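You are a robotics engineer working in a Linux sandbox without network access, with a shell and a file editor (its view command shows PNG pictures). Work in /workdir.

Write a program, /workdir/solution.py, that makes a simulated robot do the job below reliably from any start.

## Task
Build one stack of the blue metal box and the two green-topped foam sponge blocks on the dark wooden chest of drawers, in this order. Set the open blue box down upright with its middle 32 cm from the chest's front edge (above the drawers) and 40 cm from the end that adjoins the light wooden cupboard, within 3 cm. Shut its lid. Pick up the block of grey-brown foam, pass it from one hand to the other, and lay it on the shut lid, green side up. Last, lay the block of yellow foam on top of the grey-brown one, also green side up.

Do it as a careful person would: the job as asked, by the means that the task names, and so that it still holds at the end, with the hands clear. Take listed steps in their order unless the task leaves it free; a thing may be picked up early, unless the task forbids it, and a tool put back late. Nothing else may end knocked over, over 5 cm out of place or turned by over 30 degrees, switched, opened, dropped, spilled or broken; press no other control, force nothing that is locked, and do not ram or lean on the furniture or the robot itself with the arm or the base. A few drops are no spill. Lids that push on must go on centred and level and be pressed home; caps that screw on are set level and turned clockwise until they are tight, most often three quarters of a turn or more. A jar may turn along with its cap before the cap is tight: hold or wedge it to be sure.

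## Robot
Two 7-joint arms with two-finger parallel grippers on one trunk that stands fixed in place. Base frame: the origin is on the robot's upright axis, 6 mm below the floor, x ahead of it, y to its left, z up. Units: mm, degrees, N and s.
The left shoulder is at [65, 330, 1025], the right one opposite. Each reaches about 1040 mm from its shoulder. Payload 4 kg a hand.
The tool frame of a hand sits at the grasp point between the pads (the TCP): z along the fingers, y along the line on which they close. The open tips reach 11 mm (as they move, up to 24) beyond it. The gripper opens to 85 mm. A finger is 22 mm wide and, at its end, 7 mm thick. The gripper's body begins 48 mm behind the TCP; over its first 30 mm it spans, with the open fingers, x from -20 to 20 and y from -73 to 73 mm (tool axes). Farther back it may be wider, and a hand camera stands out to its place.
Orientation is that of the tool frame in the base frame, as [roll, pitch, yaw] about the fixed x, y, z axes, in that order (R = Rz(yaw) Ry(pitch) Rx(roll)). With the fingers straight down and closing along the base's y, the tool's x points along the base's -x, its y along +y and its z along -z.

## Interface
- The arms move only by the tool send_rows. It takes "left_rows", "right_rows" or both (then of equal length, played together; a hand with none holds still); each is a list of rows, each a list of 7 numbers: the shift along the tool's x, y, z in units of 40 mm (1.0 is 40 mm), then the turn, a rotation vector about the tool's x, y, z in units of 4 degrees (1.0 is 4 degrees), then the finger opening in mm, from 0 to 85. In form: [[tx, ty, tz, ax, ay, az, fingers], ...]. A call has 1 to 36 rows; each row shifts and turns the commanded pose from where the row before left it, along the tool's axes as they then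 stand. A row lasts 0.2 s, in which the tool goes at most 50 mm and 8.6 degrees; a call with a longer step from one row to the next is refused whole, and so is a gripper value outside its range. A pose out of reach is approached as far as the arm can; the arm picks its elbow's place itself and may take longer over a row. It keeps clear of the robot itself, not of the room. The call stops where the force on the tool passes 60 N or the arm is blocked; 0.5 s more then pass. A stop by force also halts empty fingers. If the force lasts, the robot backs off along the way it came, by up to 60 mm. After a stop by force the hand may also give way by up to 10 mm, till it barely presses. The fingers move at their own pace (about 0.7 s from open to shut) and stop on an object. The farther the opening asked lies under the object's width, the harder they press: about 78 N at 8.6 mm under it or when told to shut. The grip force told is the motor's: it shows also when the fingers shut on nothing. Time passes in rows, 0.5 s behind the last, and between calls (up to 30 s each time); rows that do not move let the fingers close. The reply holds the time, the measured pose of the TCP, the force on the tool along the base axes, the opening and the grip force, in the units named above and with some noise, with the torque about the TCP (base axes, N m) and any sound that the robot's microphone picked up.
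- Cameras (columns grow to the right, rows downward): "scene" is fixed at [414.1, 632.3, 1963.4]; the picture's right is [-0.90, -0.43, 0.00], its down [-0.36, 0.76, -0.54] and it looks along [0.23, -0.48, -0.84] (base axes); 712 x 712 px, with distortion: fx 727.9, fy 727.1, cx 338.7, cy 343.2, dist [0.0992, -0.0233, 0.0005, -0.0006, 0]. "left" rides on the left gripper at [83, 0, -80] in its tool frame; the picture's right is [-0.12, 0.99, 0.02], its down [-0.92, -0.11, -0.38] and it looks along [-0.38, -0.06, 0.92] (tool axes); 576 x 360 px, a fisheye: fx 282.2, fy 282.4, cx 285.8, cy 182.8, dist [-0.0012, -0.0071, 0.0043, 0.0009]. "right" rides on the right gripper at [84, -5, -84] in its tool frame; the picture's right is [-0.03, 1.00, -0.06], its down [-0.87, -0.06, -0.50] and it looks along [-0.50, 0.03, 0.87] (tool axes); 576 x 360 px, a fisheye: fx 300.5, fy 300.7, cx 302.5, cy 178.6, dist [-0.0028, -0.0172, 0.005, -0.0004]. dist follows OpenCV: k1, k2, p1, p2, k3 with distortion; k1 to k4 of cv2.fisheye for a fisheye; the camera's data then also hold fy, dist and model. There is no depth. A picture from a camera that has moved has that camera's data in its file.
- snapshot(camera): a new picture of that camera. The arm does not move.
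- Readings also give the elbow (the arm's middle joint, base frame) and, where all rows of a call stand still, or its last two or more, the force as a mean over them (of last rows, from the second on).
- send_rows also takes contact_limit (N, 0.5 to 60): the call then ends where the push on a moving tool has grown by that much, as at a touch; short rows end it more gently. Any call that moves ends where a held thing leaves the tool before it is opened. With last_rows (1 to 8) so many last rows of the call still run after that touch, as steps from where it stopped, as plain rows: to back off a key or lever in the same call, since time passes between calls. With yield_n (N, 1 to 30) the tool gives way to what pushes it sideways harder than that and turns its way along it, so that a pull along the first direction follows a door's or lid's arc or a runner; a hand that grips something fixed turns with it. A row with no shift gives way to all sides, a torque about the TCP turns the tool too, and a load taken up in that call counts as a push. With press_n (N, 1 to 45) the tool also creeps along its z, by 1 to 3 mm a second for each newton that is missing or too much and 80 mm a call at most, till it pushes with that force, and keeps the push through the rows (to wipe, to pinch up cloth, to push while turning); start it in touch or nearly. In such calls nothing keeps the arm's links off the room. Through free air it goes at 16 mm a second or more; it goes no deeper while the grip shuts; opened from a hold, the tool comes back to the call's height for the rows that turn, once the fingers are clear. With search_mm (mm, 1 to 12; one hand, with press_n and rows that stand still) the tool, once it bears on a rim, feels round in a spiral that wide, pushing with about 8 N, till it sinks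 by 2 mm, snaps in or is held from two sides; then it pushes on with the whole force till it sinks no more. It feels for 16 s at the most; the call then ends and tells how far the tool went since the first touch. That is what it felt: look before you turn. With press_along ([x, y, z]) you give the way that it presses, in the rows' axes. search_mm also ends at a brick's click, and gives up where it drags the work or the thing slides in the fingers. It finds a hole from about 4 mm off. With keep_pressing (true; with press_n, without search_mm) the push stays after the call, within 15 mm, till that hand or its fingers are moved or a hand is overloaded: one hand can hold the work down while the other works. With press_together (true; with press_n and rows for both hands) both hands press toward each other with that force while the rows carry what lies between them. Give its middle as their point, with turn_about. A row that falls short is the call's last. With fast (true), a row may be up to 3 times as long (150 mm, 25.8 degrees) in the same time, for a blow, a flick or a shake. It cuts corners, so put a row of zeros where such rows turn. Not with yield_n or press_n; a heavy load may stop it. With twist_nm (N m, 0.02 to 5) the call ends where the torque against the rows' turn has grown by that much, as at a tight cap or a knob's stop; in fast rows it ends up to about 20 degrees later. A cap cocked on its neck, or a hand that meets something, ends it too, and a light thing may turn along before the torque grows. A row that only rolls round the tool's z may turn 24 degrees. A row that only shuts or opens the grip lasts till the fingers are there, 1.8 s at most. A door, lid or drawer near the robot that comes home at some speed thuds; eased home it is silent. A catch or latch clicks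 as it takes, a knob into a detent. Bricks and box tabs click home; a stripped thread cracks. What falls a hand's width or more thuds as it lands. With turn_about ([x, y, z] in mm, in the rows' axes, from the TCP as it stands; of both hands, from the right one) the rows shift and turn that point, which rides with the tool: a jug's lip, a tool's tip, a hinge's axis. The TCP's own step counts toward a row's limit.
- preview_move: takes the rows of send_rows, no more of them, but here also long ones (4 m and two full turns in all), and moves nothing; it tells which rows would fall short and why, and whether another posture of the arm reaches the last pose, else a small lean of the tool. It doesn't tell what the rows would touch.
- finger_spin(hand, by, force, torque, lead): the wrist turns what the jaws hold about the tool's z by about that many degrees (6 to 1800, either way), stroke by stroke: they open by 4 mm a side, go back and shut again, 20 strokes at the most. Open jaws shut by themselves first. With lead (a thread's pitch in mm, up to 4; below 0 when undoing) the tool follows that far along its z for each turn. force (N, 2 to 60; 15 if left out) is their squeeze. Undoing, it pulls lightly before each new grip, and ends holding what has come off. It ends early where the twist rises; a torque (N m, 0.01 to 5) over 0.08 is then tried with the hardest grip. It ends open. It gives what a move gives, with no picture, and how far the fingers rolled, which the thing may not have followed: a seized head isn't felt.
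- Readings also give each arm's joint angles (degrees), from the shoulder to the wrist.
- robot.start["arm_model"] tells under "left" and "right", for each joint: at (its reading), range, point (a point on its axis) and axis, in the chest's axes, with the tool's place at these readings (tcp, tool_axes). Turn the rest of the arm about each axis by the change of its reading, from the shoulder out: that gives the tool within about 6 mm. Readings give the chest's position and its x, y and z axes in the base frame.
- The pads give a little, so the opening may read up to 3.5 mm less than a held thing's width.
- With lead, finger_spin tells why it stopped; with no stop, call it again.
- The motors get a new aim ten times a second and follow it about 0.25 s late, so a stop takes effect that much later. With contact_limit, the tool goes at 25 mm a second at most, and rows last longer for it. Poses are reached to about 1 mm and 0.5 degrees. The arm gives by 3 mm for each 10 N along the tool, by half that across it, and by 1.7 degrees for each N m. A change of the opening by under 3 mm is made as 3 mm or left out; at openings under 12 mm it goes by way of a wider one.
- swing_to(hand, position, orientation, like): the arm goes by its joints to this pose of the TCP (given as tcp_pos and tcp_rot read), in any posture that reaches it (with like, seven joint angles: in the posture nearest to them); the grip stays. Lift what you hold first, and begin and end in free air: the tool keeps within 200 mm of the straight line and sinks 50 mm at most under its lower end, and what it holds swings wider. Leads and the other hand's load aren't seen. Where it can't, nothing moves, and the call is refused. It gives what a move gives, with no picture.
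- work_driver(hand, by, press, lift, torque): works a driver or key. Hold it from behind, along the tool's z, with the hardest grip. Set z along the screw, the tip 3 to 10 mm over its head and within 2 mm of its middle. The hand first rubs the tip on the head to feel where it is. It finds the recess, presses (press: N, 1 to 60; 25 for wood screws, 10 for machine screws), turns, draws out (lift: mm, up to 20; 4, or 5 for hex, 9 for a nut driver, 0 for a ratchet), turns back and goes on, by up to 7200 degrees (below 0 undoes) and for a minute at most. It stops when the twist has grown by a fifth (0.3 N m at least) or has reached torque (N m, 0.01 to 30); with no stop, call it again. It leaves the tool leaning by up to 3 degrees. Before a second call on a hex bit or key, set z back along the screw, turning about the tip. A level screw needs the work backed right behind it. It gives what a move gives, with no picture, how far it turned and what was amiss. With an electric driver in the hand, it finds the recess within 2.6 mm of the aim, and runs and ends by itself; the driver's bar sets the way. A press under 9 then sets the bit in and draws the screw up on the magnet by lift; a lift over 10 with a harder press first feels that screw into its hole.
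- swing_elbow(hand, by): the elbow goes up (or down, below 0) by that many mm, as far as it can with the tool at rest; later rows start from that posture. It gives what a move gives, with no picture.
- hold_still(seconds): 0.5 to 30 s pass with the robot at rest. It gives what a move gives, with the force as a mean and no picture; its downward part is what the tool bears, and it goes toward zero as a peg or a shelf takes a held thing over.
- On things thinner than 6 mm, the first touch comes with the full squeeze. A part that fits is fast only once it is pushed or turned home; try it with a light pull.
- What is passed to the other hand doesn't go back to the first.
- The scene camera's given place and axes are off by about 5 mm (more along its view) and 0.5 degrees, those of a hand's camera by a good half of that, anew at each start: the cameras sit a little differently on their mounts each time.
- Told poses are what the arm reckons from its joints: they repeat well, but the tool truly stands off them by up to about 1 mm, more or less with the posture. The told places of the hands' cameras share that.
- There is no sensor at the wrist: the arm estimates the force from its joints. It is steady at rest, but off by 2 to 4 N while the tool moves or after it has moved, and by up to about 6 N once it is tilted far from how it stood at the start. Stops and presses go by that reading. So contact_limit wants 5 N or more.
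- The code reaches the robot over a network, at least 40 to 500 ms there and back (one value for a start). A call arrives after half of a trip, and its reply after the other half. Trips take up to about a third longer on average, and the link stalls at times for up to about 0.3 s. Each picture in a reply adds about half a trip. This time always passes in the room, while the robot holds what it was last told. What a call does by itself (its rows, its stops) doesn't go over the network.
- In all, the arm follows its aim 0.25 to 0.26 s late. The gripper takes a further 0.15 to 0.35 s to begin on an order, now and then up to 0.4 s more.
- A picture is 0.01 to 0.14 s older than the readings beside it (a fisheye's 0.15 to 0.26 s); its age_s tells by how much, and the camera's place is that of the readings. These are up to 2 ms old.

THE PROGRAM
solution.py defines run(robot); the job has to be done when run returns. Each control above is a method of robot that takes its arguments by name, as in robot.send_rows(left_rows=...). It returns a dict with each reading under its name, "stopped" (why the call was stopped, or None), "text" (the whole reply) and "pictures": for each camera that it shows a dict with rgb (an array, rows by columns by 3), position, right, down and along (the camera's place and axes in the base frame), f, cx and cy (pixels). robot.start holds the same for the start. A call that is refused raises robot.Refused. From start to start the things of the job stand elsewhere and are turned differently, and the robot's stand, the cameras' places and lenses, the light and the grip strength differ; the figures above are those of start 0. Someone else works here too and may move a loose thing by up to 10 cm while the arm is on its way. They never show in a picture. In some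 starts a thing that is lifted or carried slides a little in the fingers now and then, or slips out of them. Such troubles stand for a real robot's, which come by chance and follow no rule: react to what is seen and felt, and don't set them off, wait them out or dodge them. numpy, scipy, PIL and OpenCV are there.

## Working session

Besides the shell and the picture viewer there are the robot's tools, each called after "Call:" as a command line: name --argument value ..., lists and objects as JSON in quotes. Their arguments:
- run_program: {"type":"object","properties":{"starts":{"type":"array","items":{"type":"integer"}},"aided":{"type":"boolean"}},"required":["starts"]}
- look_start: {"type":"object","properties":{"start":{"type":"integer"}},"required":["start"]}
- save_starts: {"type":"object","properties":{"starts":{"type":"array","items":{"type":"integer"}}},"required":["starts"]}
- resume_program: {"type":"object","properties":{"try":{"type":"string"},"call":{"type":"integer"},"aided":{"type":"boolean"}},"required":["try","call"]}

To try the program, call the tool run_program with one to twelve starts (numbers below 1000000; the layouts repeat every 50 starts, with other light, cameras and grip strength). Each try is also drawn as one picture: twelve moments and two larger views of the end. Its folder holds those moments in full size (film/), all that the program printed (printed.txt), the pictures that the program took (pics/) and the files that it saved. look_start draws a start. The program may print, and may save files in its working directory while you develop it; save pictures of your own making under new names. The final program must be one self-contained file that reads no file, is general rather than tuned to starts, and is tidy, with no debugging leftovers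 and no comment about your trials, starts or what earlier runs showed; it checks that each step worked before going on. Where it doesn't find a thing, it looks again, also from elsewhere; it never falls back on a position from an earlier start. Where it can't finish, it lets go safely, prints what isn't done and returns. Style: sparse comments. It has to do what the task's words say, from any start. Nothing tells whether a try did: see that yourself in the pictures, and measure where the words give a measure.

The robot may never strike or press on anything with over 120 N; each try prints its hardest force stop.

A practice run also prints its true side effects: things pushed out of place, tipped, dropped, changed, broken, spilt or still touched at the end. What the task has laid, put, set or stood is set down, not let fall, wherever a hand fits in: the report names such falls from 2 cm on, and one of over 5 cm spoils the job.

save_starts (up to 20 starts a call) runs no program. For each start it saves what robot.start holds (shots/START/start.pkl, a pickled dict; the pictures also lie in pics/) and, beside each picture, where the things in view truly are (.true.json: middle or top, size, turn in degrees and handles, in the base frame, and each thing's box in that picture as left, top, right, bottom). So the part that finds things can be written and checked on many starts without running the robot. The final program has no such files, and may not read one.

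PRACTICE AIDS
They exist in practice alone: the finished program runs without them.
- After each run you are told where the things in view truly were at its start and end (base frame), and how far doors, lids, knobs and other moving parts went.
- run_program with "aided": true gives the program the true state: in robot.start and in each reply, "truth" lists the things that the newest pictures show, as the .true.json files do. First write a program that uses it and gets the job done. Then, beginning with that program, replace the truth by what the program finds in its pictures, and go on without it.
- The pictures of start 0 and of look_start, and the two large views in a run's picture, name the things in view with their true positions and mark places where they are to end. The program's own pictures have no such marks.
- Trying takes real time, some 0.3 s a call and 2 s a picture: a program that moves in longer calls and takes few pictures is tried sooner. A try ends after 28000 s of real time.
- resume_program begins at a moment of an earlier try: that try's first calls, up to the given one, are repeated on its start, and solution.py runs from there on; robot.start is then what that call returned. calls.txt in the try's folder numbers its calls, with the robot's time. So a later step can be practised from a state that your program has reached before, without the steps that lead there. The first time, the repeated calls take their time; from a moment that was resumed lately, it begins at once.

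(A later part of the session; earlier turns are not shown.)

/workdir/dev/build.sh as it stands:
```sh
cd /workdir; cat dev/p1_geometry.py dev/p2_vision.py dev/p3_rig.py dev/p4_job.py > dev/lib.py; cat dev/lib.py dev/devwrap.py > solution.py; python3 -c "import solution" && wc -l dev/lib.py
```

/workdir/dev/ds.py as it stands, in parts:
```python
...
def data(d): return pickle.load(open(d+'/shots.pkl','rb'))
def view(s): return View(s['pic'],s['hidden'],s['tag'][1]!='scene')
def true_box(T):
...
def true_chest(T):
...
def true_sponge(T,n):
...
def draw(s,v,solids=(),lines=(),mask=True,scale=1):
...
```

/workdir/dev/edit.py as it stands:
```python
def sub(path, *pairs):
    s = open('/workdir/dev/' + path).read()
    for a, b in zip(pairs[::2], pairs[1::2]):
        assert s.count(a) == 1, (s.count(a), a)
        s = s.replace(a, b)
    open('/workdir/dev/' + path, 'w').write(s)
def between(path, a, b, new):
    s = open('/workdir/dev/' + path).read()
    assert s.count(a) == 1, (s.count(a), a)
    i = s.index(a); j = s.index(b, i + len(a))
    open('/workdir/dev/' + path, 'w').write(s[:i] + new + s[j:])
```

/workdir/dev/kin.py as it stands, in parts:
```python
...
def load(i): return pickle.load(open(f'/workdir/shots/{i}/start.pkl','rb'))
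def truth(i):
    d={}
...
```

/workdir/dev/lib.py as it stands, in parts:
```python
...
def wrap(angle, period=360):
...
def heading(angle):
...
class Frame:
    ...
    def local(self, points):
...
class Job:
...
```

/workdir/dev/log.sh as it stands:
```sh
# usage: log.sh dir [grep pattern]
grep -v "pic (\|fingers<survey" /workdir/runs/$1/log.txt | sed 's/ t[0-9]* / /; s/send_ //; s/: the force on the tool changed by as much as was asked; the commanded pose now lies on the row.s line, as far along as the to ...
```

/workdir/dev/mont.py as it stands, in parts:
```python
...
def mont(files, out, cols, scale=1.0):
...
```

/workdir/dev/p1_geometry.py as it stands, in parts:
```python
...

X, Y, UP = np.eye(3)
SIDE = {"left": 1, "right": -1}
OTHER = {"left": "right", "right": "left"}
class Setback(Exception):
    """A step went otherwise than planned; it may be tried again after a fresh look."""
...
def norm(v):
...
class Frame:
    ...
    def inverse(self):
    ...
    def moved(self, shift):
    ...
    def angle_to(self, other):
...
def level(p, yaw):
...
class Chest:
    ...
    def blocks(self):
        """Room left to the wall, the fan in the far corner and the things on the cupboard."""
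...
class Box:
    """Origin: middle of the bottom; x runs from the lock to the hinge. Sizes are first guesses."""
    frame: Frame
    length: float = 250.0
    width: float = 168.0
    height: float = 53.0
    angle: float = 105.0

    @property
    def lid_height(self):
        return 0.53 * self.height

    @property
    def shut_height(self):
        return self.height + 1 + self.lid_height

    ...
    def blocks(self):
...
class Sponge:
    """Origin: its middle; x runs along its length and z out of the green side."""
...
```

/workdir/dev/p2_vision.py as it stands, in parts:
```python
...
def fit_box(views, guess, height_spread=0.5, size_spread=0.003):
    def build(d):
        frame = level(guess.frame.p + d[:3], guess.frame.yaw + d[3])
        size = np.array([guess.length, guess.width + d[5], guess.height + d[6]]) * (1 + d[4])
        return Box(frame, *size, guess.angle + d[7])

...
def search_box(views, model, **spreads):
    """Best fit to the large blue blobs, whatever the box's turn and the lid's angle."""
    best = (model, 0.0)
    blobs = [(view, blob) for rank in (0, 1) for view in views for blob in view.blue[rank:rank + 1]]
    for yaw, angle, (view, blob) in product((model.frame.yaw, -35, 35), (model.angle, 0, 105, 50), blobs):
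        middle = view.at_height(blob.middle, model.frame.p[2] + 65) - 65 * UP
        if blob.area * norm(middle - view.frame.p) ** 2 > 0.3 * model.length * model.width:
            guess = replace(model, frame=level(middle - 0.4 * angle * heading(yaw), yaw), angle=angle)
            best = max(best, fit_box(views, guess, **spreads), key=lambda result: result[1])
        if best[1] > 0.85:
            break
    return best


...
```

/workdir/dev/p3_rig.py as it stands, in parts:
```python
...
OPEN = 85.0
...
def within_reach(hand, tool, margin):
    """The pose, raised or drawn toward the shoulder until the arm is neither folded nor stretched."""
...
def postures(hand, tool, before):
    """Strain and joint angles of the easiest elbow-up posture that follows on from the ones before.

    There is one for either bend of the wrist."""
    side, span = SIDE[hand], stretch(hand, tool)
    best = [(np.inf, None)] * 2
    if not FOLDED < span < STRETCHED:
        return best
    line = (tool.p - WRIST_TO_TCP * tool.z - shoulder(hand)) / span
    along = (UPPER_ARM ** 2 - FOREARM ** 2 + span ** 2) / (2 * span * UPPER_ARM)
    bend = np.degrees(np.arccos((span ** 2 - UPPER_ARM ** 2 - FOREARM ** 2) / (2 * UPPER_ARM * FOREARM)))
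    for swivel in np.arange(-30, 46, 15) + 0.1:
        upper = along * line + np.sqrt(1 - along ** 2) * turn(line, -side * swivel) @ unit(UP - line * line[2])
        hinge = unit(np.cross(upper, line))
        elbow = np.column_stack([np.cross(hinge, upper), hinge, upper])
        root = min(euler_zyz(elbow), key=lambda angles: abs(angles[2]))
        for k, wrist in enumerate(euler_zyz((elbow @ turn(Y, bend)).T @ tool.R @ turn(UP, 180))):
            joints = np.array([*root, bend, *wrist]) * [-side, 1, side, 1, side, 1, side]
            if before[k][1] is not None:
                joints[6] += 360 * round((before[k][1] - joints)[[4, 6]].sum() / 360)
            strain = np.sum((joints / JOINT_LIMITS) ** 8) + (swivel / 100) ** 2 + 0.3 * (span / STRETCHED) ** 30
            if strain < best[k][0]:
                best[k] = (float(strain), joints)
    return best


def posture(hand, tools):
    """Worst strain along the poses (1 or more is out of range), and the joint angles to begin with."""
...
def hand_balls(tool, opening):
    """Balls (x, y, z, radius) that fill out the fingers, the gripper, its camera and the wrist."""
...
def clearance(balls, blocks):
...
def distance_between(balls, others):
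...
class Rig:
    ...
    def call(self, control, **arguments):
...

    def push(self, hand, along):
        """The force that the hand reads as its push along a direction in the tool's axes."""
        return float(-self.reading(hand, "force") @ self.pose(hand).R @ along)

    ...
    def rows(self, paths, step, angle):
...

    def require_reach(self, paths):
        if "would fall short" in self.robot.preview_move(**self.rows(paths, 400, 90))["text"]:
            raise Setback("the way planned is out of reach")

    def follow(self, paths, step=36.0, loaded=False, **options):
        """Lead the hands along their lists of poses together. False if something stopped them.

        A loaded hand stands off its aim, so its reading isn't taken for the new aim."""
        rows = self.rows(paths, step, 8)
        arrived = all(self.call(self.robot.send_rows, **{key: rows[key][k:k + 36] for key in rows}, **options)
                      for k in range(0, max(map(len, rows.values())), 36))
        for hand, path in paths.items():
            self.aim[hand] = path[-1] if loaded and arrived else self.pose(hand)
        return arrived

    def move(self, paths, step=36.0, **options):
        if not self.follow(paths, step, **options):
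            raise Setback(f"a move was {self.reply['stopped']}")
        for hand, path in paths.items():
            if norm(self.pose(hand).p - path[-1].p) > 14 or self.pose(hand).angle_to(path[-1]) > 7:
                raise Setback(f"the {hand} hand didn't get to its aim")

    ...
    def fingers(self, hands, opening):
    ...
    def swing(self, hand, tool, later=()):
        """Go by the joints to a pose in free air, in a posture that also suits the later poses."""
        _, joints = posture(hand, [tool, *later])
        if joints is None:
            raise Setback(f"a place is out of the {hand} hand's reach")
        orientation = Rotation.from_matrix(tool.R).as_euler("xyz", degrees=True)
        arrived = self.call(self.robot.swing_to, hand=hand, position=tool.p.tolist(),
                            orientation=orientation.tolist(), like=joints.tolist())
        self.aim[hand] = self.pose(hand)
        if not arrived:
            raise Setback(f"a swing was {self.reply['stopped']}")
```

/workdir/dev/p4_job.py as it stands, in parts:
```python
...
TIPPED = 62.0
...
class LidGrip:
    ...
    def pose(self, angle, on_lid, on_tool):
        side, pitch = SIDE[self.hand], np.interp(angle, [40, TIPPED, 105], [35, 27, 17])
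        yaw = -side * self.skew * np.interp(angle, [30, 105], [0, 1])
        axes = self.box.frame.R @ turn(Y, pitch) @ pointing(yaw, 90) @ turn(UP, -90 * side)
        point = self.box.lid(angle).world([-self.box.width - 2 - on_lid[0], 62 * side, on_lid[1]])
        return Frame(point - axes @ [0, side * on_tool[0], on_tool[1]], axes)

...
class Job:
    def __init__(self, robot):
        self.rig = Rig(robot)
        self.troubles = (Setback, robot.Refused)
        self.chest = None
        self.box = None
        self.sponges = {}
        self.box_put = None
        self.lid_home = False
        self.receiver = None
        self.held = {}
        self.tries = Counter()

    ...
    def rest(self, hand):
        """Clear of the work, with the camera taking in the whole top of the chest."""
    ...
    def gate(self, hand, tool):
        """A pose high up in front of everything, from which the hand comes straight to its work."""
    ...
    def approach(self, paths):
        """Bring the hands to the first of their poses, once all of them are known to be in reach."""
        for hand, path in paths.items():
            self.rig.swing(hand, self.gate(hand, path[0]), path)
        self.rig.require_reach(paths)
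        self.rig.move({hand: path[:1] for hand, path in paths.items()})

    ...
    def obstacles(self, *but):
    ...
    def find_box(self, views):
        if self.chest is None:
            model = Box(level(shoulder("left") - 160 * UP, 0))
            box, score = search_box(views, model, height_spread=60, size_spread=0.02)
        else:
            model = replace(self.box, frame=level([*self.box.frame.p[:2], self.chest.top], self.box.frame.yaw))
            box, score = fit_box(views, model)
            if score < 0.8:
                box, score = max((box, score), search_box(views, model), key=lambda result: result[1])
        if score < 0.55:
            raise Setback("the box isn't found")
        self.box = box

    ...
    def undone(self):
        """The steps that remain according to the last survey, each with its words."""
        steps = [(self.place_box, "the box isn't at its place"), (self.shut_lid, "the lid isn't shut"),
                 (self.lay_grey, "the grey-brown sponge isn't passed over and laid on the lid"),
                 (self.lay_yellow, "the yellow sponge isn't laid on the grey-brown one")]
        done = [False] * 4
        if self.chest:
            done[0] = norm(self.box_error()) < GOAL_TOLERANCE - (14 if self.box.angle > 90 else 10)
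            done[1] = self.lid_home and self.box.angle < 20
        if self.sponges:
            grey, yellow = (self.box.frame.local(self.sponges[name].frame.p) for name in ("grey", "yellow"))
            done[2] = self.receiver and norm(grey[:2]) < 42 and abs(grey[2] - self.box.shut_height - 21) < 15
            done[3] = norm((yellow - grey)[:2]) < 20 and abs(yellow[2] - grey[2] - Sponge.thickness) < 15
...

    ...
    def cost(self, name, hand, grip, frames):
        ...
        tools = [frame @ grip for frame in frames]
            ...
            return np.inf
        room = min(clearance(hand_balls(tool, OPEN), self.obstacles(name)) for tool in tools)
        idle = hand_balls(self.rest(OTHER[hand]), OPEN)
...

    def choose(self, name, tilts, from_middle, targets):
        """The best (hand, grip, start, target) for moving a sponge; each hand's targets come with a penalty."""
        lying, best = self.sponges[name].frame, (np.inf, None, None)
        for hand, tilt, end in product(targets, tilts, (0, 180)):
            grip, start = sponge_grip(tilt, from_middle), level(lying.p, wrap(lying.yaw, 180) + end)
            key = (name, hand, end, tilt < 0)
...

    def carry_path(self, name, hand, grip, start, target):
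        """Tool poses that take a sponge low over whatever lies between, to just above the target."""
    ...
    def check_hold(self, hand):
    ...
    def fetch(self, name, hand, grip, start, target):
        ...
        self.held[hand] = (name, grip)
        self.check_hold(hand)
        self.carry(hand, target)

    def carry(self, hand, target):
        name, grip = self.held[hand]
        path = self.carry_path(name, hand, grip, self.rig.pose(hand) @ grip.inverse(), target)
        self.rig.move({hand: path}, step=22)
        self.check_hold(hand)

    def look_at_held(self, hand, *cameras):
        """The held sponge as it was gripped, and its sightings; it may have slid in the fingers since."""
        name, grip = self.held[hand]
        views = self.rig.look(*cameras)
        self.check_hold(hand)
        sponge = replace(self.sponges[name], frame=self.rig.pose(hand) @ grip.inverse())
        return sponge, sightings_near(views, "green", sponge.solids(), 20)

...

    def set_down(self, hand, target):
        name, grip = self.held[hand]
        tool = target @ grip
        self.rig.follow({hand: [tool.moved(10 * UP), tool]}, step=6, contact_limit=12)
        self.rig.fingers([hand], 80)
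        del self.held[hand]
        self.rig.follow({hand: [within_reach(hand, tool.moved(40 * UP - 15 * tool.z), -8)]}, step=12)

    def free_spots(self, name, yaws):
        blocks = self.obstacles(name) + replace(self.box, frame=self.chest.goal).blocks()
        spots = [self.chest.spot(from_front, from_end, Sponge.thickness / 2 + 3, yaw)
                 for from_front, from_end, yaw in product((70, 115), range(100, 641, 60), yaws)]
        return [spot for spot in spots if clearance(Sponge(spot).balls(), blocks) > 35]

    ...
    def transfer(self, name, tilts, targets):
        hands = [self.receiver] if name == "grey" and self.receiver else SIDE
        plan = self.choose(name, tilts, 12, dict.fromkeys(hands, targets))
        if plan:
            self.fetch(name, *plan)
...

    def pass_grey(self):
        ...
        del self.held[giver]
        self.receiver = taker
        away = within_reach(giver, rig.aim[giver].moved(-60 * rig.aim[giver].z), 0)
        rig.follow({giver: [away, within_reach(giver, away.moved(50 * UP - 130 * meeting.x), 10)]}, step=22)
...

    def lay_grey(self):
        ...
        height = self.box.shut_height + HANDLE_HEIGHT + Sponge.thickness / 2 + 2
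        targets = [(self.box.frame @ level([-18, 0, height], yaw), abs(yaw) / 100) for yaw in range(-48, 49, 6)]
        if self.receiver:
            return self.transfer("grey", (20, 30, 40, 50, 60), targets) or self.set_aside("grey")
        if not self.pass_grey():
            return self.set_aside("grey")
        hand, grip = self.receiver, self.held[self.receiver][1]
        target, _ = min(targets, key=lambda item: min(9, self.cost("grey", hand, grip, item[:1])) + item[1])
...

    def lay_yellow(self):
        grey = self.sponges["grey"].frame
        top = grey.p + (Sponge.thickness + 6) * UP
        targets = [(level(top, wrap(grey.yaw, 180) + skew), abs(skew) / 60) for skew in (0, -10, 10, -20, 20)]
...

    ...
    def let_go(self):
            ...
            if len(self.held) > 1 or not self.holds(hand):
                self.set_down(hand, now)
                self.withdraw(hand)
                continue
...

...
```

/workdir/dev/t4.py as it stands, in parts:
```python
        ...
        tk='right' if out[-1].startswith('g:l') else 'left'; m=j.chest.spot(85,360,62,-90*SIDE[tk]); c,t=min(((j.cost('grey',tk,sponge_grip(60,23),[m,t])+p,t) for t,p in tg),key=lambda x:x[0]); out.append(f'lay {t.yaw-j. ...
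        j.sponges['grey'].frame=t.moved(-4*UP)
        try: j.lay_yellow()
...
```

```bash
cd /workdir && sh dev/log.sh 017_start59 | sed -n '/^choice yellow left/,/^\[106/p;/^\[114/,$p' | grep -v "^fitbox 0.[0-6]" | cut -c1-170 | head -40; cd dev; python3 - <<'E'
from ds import *
D=data('/workdir/runs/017_start59')
S=[s for s in D['shots'] if s['tag'][0]>114]
print([s['tag'][:2] for s in S])
mont([draw(s,view(s),mask=False) for s in (S[1],S[2],S[3],S[-1])],'/workdir/view/s59.png',2)
E
```

```text
choice yellow left 7>0
[100] swing approach<fetch | l [ 557.4 343.8 1142.4] F[1 0 2] w85.3 g0.1 q[ 105 -30 69 105 -119 -62 124]
[102] approach<fetch | l [555.6 343.8 994.2] F[2 1 2] w85.3 g0.0 q[117 -30 94 124 -96 -42 98]
fitsponge 1.00 [0.7 1.5 0.9] [-0.5 -1.2 -0.1]
[105] fetch<transfer | l [581.5 347.8 922.3] F[0 0 0] w85.3 g0.0 q[129 -40 108 127 -74 -44 81]
[106] fetch<transfer | l [585.9 350.5 879.9] F[2 0 2] w85.3 g0.0 q[133 -47 112 129 -63 -48 73]
[114] swing withdraw<survey | l [ 437.1 251.6 1232.7] F[ 1 -1 1] w79.9 g0.1 q[ 39 -26 1 121 54 42 -64]
colour 0.13691004249772065 [818.6 -0.1 956.6] 2
colour 0.6219659831487958 [783.1 78.7 953.8] 2
survey: box err 3.0 angle 0.2 left 1 | goal [-2.1 4.2 -2.5] box [ 2.6 2.2 -2.6] true off [-2.5 4. ] lid -0.0 g [-3 1 -3] y [1 3 2]
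choice yellow right 2>9
[119] swing approach<fetch | r [ 610. 79.9 1142.2] F[ 0 1 -1] w84.8 g0.1 q[ 52 28 0 72 47 53 -70]
[121] approach<fetch | r [ 736.2 77.4 1077. ] F[ 0 1 -1] w84.8 g0.0 q[ 42 43 0 58 43 46 -62]
fitsponge 1.00 [-5.8 -4. -0. ] [-2.8 -0.3 -0.2]
[124] fetch<transfer | r [ 759. 72.9 1008.4] F[ 0 2 -1] w84.8 g0.1 q[ 42 48 4 61 45 39 -67]
[125] fetch<transfer | r [765.5 74.6 967.2] F[1 0 0] w84.8 g0.1 q[ 43 51 6 63 47 34 -71]
[126] fingers<fetch | r [765.3 75.2 970.7] F[0 0 2] w42.8 g6.3 q[ 43 50 6 63 47 34 -71]
[127] carry<fetch | r [ 806.8 -1.2 1026.5] F[ 0 2 -2] w42.8 g5.2 q[ 26 44 -6 65 44 29 -50]
[130] set_down<lay | r [ 806.3 -2.7 1007.5] F[1 1 2] w42.8 g5.7 q[ 27 45 -5 67 44 26 -53]
[131] fingers<set_down | r [ 806.4 -2.6 1006.6] F[0 1 0] w80.8 g0.1 q[ 27 45 -5 67 44 26 -53]
[132] set_down<lay | r [ 795.6 -3.7 1055.9] F[ 2 2 -2] w80.8 g0.1 q[ 26 42 -8 65 42 32 -48]
[133] withdraw<survey | r [ 607.6 -5.3 1143. ] F[ 1 1 -1] w80.8 g0.0 q[ 38 17 -5 89 46 38 -62]
[134] swing withdraw<survey | r [ 423.7 -248.9 1233.4] F[1 1 0] w80.8 g0.0 q[ 36 -25 0 114 40 49 -51]
fitbox 0.70 [-0.9 -0.8 -0. ] -0
fitbox 0.70 [ 38.3 -31.2 -0. ] -0
fitbox 0.71 [49.9 30.5 -0. ] -0
fitbox 0.70 [ 38.3 -31.2 -0. ] -0
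fitbox 0.71 [49.8 30.5 -0. ] -0
fitbox 0.70 [ 38.3 -31.2 -0. ] -0
fitbox 0.71 [49.9 30.5 -0. ] -0
fitbox 0.70 [ 38.3 -31.2 -0. ] -0
fitbox 0.71 [49.8 30.5 -0. ] -0
fitbox 0.70 [ 38.3 -31.2 -0. ] -0
fitbox 0.71 [49.9 30.6 -0. ] -0
fitbox 0.70 [ 38.3 -31.2 -0. ] -0
fitbox 0.71 [49.8 30.5 -0. ] -0
colour 0.6398642841522545 [827.4 1.5 987.4] 2
colour 0.1451797974143289 [831. 2.4 954.6] 2
survey: box err 2.4 angle -0.2 left 0 | goal [-2.1 4.2 -2.5] box [ 1.9 2.1 -2.6] true off [-2.5 4. ] lid -0.0 g [10 3 -3] y [ 4 3 -2]
Done: the stack stands at its place.
[(117, 'left'), (118, 'right'), (123, 'right'), (129, 'right'), (137, 'left'), (138, 'right')]
```

View /workdir/view/s59.png

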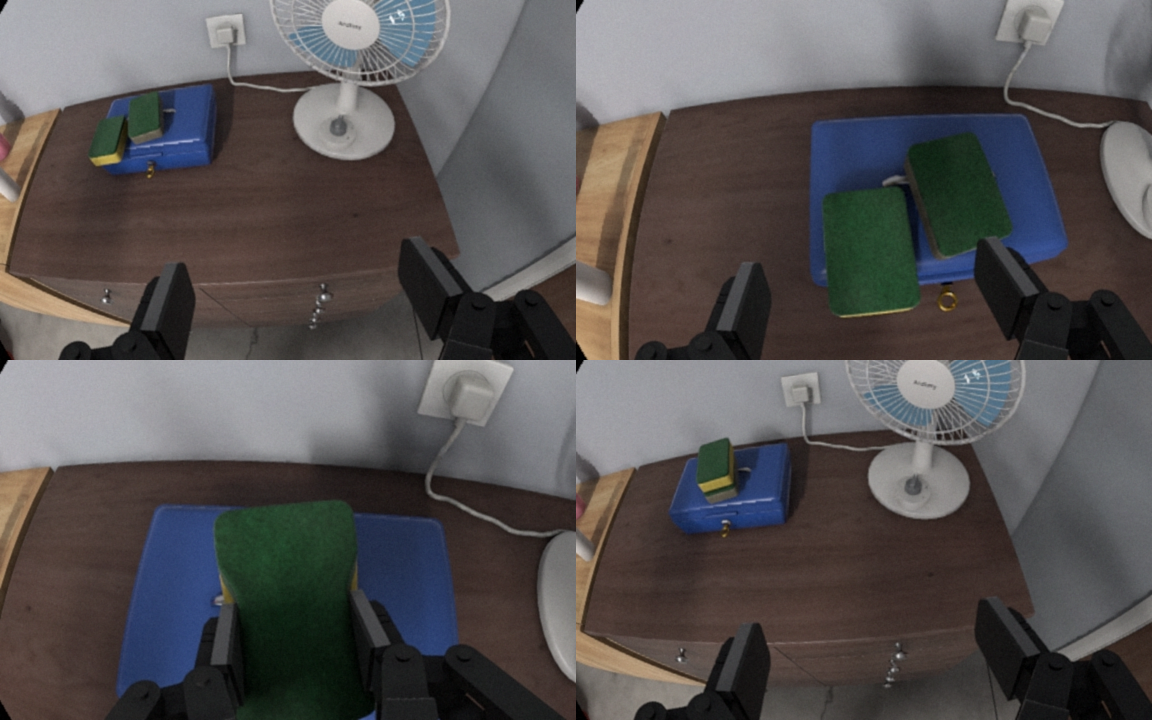

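```bash
cd /workdir/dev && python3 - <<'E'
from edit import *
sub('p3_rig.py','key=lambda angles: abs(angles[2]))','key=lambda angles: abs(angles[2]) + 120 * (angles[1] < 0))')
between('p3_rig.py','    def require_reach(self, paths):','    def follow(','''    def reaches(self, paths):
        return "would fall short" not in self.robot.preview_move(**self.rows(paths, 150, 40))["text"]

''')
between('p3_rig.py','''        arrived = self.call(self.robot.swing_to, hand=hand''','        self.aim[hand] = self.pose(hand)\n        if not arrived','''        for tries_left in (2, 1, 0):
            try:
                arrived = self.call(self.robot.swing_to, hand=hand, position=tool.p.tolist(),
                                    orientation=orientation.tolist(), like=joints.tolist())
                break
            except self.robot.Refused:
                if not tries_left:
                    raise
''')
sub('p1_geometry.py','    angle: float = 105.0\n','    angle: float = WIDE_OPEN\n','X, Y, UP = np.eye(3)\n','WIDE_OPEN = 105.0\n\nX, Y, UP = np.eye(3)\n','30.0\n\nWIDE_OPEN','30.0\nWIDE_OPEN')
sub('p2_vision.py','guess.angle + d[7])','WIDE_OPEN - abs(WIDE_OPEN - guess.angle - d[7]))','(model.angle, 0, 105, 50)','(WIDE_OPEN, 0, 60)')
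sub('p4_job.py',
'[40, TIPPED, 105]','[40, TIPPED, WIDE_OPEN]','[30, 105]','[30, WIDE_OPEN]',
'''        self.rig.require_reach(paths)
''','''        if not self.rig.reaches(paths):
            raise Setback("the way planned is out of reach")
''',
'''            if score < 0.8:
                box, score = max((box, score), search_box(views, model), key=lambda result: result[1])
''','''            if score < 0.8:
                other, other_score = search_box(views, model)
                box, score = (other, other_score) if other_score > score + 0.05 else (box, score)
''',
'''        self.receiver = None
''','''        self.keeper = None
        self.passed = False
''',
'done[2] = self.receiver and','done[2] = self.passed and',
'''        hands = [self.receiver] if name == "grey" and self.receiver else SIDE
        plan = self.choose(name, tilts, 12, dict.fromkeys(hands, targets))
''','''        plan = self.choose(name, tilts, 12, dict.fromkeys(SIDE, targets))
''',
'''        for hand, tilt, end in product(targets, tilts, (0, 180)):
''','''        hands = [self.keeper] if name == "grey" and self.keeper else SIDE
        for hand, tilt, end in product(hands, tilts, (0, 180)):
''',
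'''        self.receiver = taker
''','''        self.keeper, self.passed = taker, True
''',
'''        if self.receiver:
''','''        if self.passed:
''','self.receiver, self.held[self.receiver][1]','self.keeper, self.held[self.keeper][1]',
'''        self.check_hold(hand)
        self.carry(hand, target)

''','''        self.check_hold(hand)
        if name == "grey":
            self.keeper = hand
        self.carry(hand, target)

''',
'level([-18, 0, height], yaw)','level([-15, 0, height], yaw)','(Sponge.thickness + 6) * UP','(Sponge.thickness + 8) * UP',
)
between('p4_job.py','        room = min(clearance(hand_balls(tool, OPEN), self.obstacles(name))','    def choose(','''        balls = np.vstack([hand_balls(tool, OPEN) for tool in tools])
        room = clearance(balls, self.obstacles(name))
        gave_grey = self.passed and hand != self.keeper
        if room < 1 or gave_grey and clearance(balls, self.sponges["grey"].blocks()) < 10:
            return np.inf
        balls = np.vstack([balls, *(hand_balls(self.gate(hand, tool), OPEN) for tool in tools)])
        if distance_between(balls, hand_balls(self.rest(OTHER[hand]), OPEN)) < 55:
            return np.inf
        strain, _ = posture(hand, tools)
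        return strain + 0.3 * np.exp(-room / 8) + 0.1 * gave_grey if strain < 1 else np.inf

''')
between('p4_job.py','    def carry(self, hand, target):','    def look_at_held(','''    def carry(self, hand, target):
        rig, (name, grip) = self.rig, self.held[hand]
        path = self.carry_path(name, hand, grip, rig.pose(hand) @ grip.inverse(), target)
        if rig.follow({hand: path}, step=22) and not rig.is_at(hand, path[-1]):
            self.check_hold(hand)
            rig.follow({hand: [self.gate(hand, rig.pose(hand))]})
            self.approach({hand: [path[-1].moved(30 * UP), target @ grip]})
            rig.follow({hand: path[-1:]}, step=22)
        if not rig.is_at(hand, path[-1]):
            raise Setback(f"the {hand} hand didn't get the sponge there")
        self.check_hold(hand)

''')
between('p4_job.py','    def set_down(self, hand, target):','    def free_spots(','''    def set_down(self, hand, target):
        tool = target @ self.held[hand][1]
        self.rig.follow({hand: [tool.moved(10 * UP), tool]}, step=6, contact_limit=12)
        self.release(hand)

    def release(self, hand):
        self.rig.fingers([hand], OPEN)
        del self.held[hand]
        tool = self.rig.aim[hand]
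        self.rig.follow({hand: [within_reach(hand, tool.moved(40 * UP - 15 * tool.z), -8)]}, step=12)

''')
sub('p4_job.py','''                self.set_down(hand, now)
''','''                self.release(hand)
''')
sub('p3_rig.py','''            if norm(self.pose(hand).p - path[-1].p) > 14 or self.pose(hand).angle_to(path[-1]) > 7:
''','''            if not self.is_at(hand, path[-1]):
''','''    def push(self, hand, along):''','''    def is_at(self, hand, tool):
        return norm(self.pose(hand).p - tool.p) < 14 and self.pose(hand).angle_to(tool) < 7

    def push(self, hand, along):''')
s=open('t4.py').read()
s=s.replace("        j.sponges['grey'].frame=t.moved(-4*UP)","        j.sponges['grey'].frame=t.moved(-4*UP); j.keeper=tk; j.passed=True")
open('t4.py','w').write(s)
E
cd ..; sh dev/build.sh; cd dev; python3 t4.py | cut -d'|' -f1,4-6 | sed 's/ z[0-9]\{3\}//; s/ z62//; s/| lay//' | paste - - 
```

```text
1285 dev/lib.py
0 | g:r t45 5>96  0 0.16 | y:l t30 -27>6 	1 | g:r t-20 -169>93  0 0.10 | y:r t30 60>3 
2 | g:r t-20 93>84  0 0.13 | y:l t50 -41>-6 	3 | g:r t-20 48>97  0 0.13 | y:l t60 45>7 
4 | g:r t-20 168>85  0 0.12 | y:l t0 -59>-5 z20 	5 | g:r t-20 114>85  0 0.13 | y:l t60 -52>-5 
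6 | g:r t45 -40>96  0 0.11 | y:l t50 70>6 	7 | g:r t-20 68>96  0 0.13 | y:l t40 28>6 
8 | g:r t-20 66>84  -6 0.17 | y:l t60 -12>-12 	9 | g:r t-20 41>89  0 0.16 | y:l t40 7>-1 
10 | g:l t45 -55>-85  0 0.14 | y:l t0 -50>5 z20 	11 | g:r t-20 141>87  0 0.14 | y:l t60 14>-3 
12 | g:r t-20 74>86  -6 0.17 | y:r t40 80>-10 	13 | g:r t-20 93>85  -6 0.18 | y:l t60 -48>-11 
14 | g:r t-20 -160>87  0 0.21 | y:l t30 -76>-3 	15 | g:r t55 -35>91  0 0.12 | y:l t0 -66>1 z20 
16 | g:r t-20 112>93  0 0.13 | y:l t40 82>3 	17 | g:r t-20 71>88  -6 0.16 | y:r t30 43>-8 
18 | g:l t45 -55>-96  0 0.17 | y:r t40 86>-6 	19 | g:r t45 -25>96  0 0.12 | y:l t30 42>6 
20 | g:r t-20 91>91  0 0.10 | y:l t50 -104>1 	21 | g:r t-20 119>86  -6 0.18 | y:r t40 68>-10 
22 | g:r t-20 52>91  0 0.13 | y:r t40 104>1 	23 | g:l t45 -34>-86  0 0.16 | y:l t50 21>4 
24 | g:r t-20 81>97  0 0.11 | y:r t50 88>7 	25 | g:r t-20 26>88  0 0.11 | y:r t40 85>-2 
26 | g:r t-20 79>91  0 0.17 | y:l t60 -46>1 	27 | g:l t45 -29>-95  0 0.17 | y:r t40 68>-5 
28 | g:r t-20 104>96  0 0.10 | y:l t50 -5>6 	29 | g:r t-20 34>86  0 0.13 | y:l t50 -41>-4 
30 | g:r t45 4>89  -6 0.18 | y:r t40 79>-7 	31 | g:r t-20 67>92  0 0.24 | y:l t30 67>2 
32 | g:r t-20 88>97  0 0.11 | y:r t50 113>7 	33 | g:l t45 -45>-93  0 0.14 | y:r t40 32>-3 
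34 | g:l t45 -55>-95  0 0.14 | y:l t50 12>-5 	
```

```bash
cd /workdir/dev && cat > t7.py <<'E'
# planning with randomly moved sponges
from ds import *
from kin import load,truth
class R: Refused=ValueError
class Stop(Exception): pass
rng=np.random.default_rng(int(sys.argv[1])); stats=Counter()
for i in list(range(35))*4:
    T=truth(i); R.start=load(i); j=Job(R); j.chest=true_chest(T); j.box=true_box(T); j.box.frame=j.chest.goal; j.box.angle=0
    j.sponges={'grey':true_sponge(T,'grimy old sponge'),'yellow':true_sponge(T,'sponge')}
    def shake(n):
        s=j.sponges[n]; f=s.frame
        while True:
            s.frame=level(f.p+rng.uniform(40,100)*heading(rng.uniform(0,360)),f.yaw+rng.uniform(-30,30)); l=j.chest.frame.local(s.frame.p)
            if l[0]>35 and l[1]<-35 and clearance(s.balls(),j.obstacles(n,'room'))>3: return
    got=[]
    def f(name,hand,grip,start,target): got.append((hand,target)); raise Stop
    j.fetch=f
    if hasattr(j,'drag'):
        def dr(*a): got.append((None,j.chest.frame)); stats['drag']+=1; raise Stop
        j.slide=dr
    for n,step in (('grey',j.lay_grey),('yellow',j.lay_yellow)):
        shake(n)
        try: step()
        except Stop: stats[n,'aside' if got[-1][1].p[2]-j.chest.top<30 else 'ok']+=1
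        except Setback as e: s=j.sponges[n]; print(i,n,j.chest.frame.local(s.frame.p)[:2],round(wrap(s.frame.yaw-j.chest.frame.yaw,180)),round(clearance(s.balls(),j.obstacles(n,'room'))),end=' ; '); stats[n,'fail']+=1
        j.sponges['grey'].frame=j.box.frame@level([-18,0,104],0); j.keeper='left'; j.passed=True
print(stats)
E
python3 t7.py 1
```

```text
Counter({('grey', 'ok'): 135, ('yellow', 'ok'): 130, ('yellow', 'aside'): 10, ('grey', 'aside'): 5})
```

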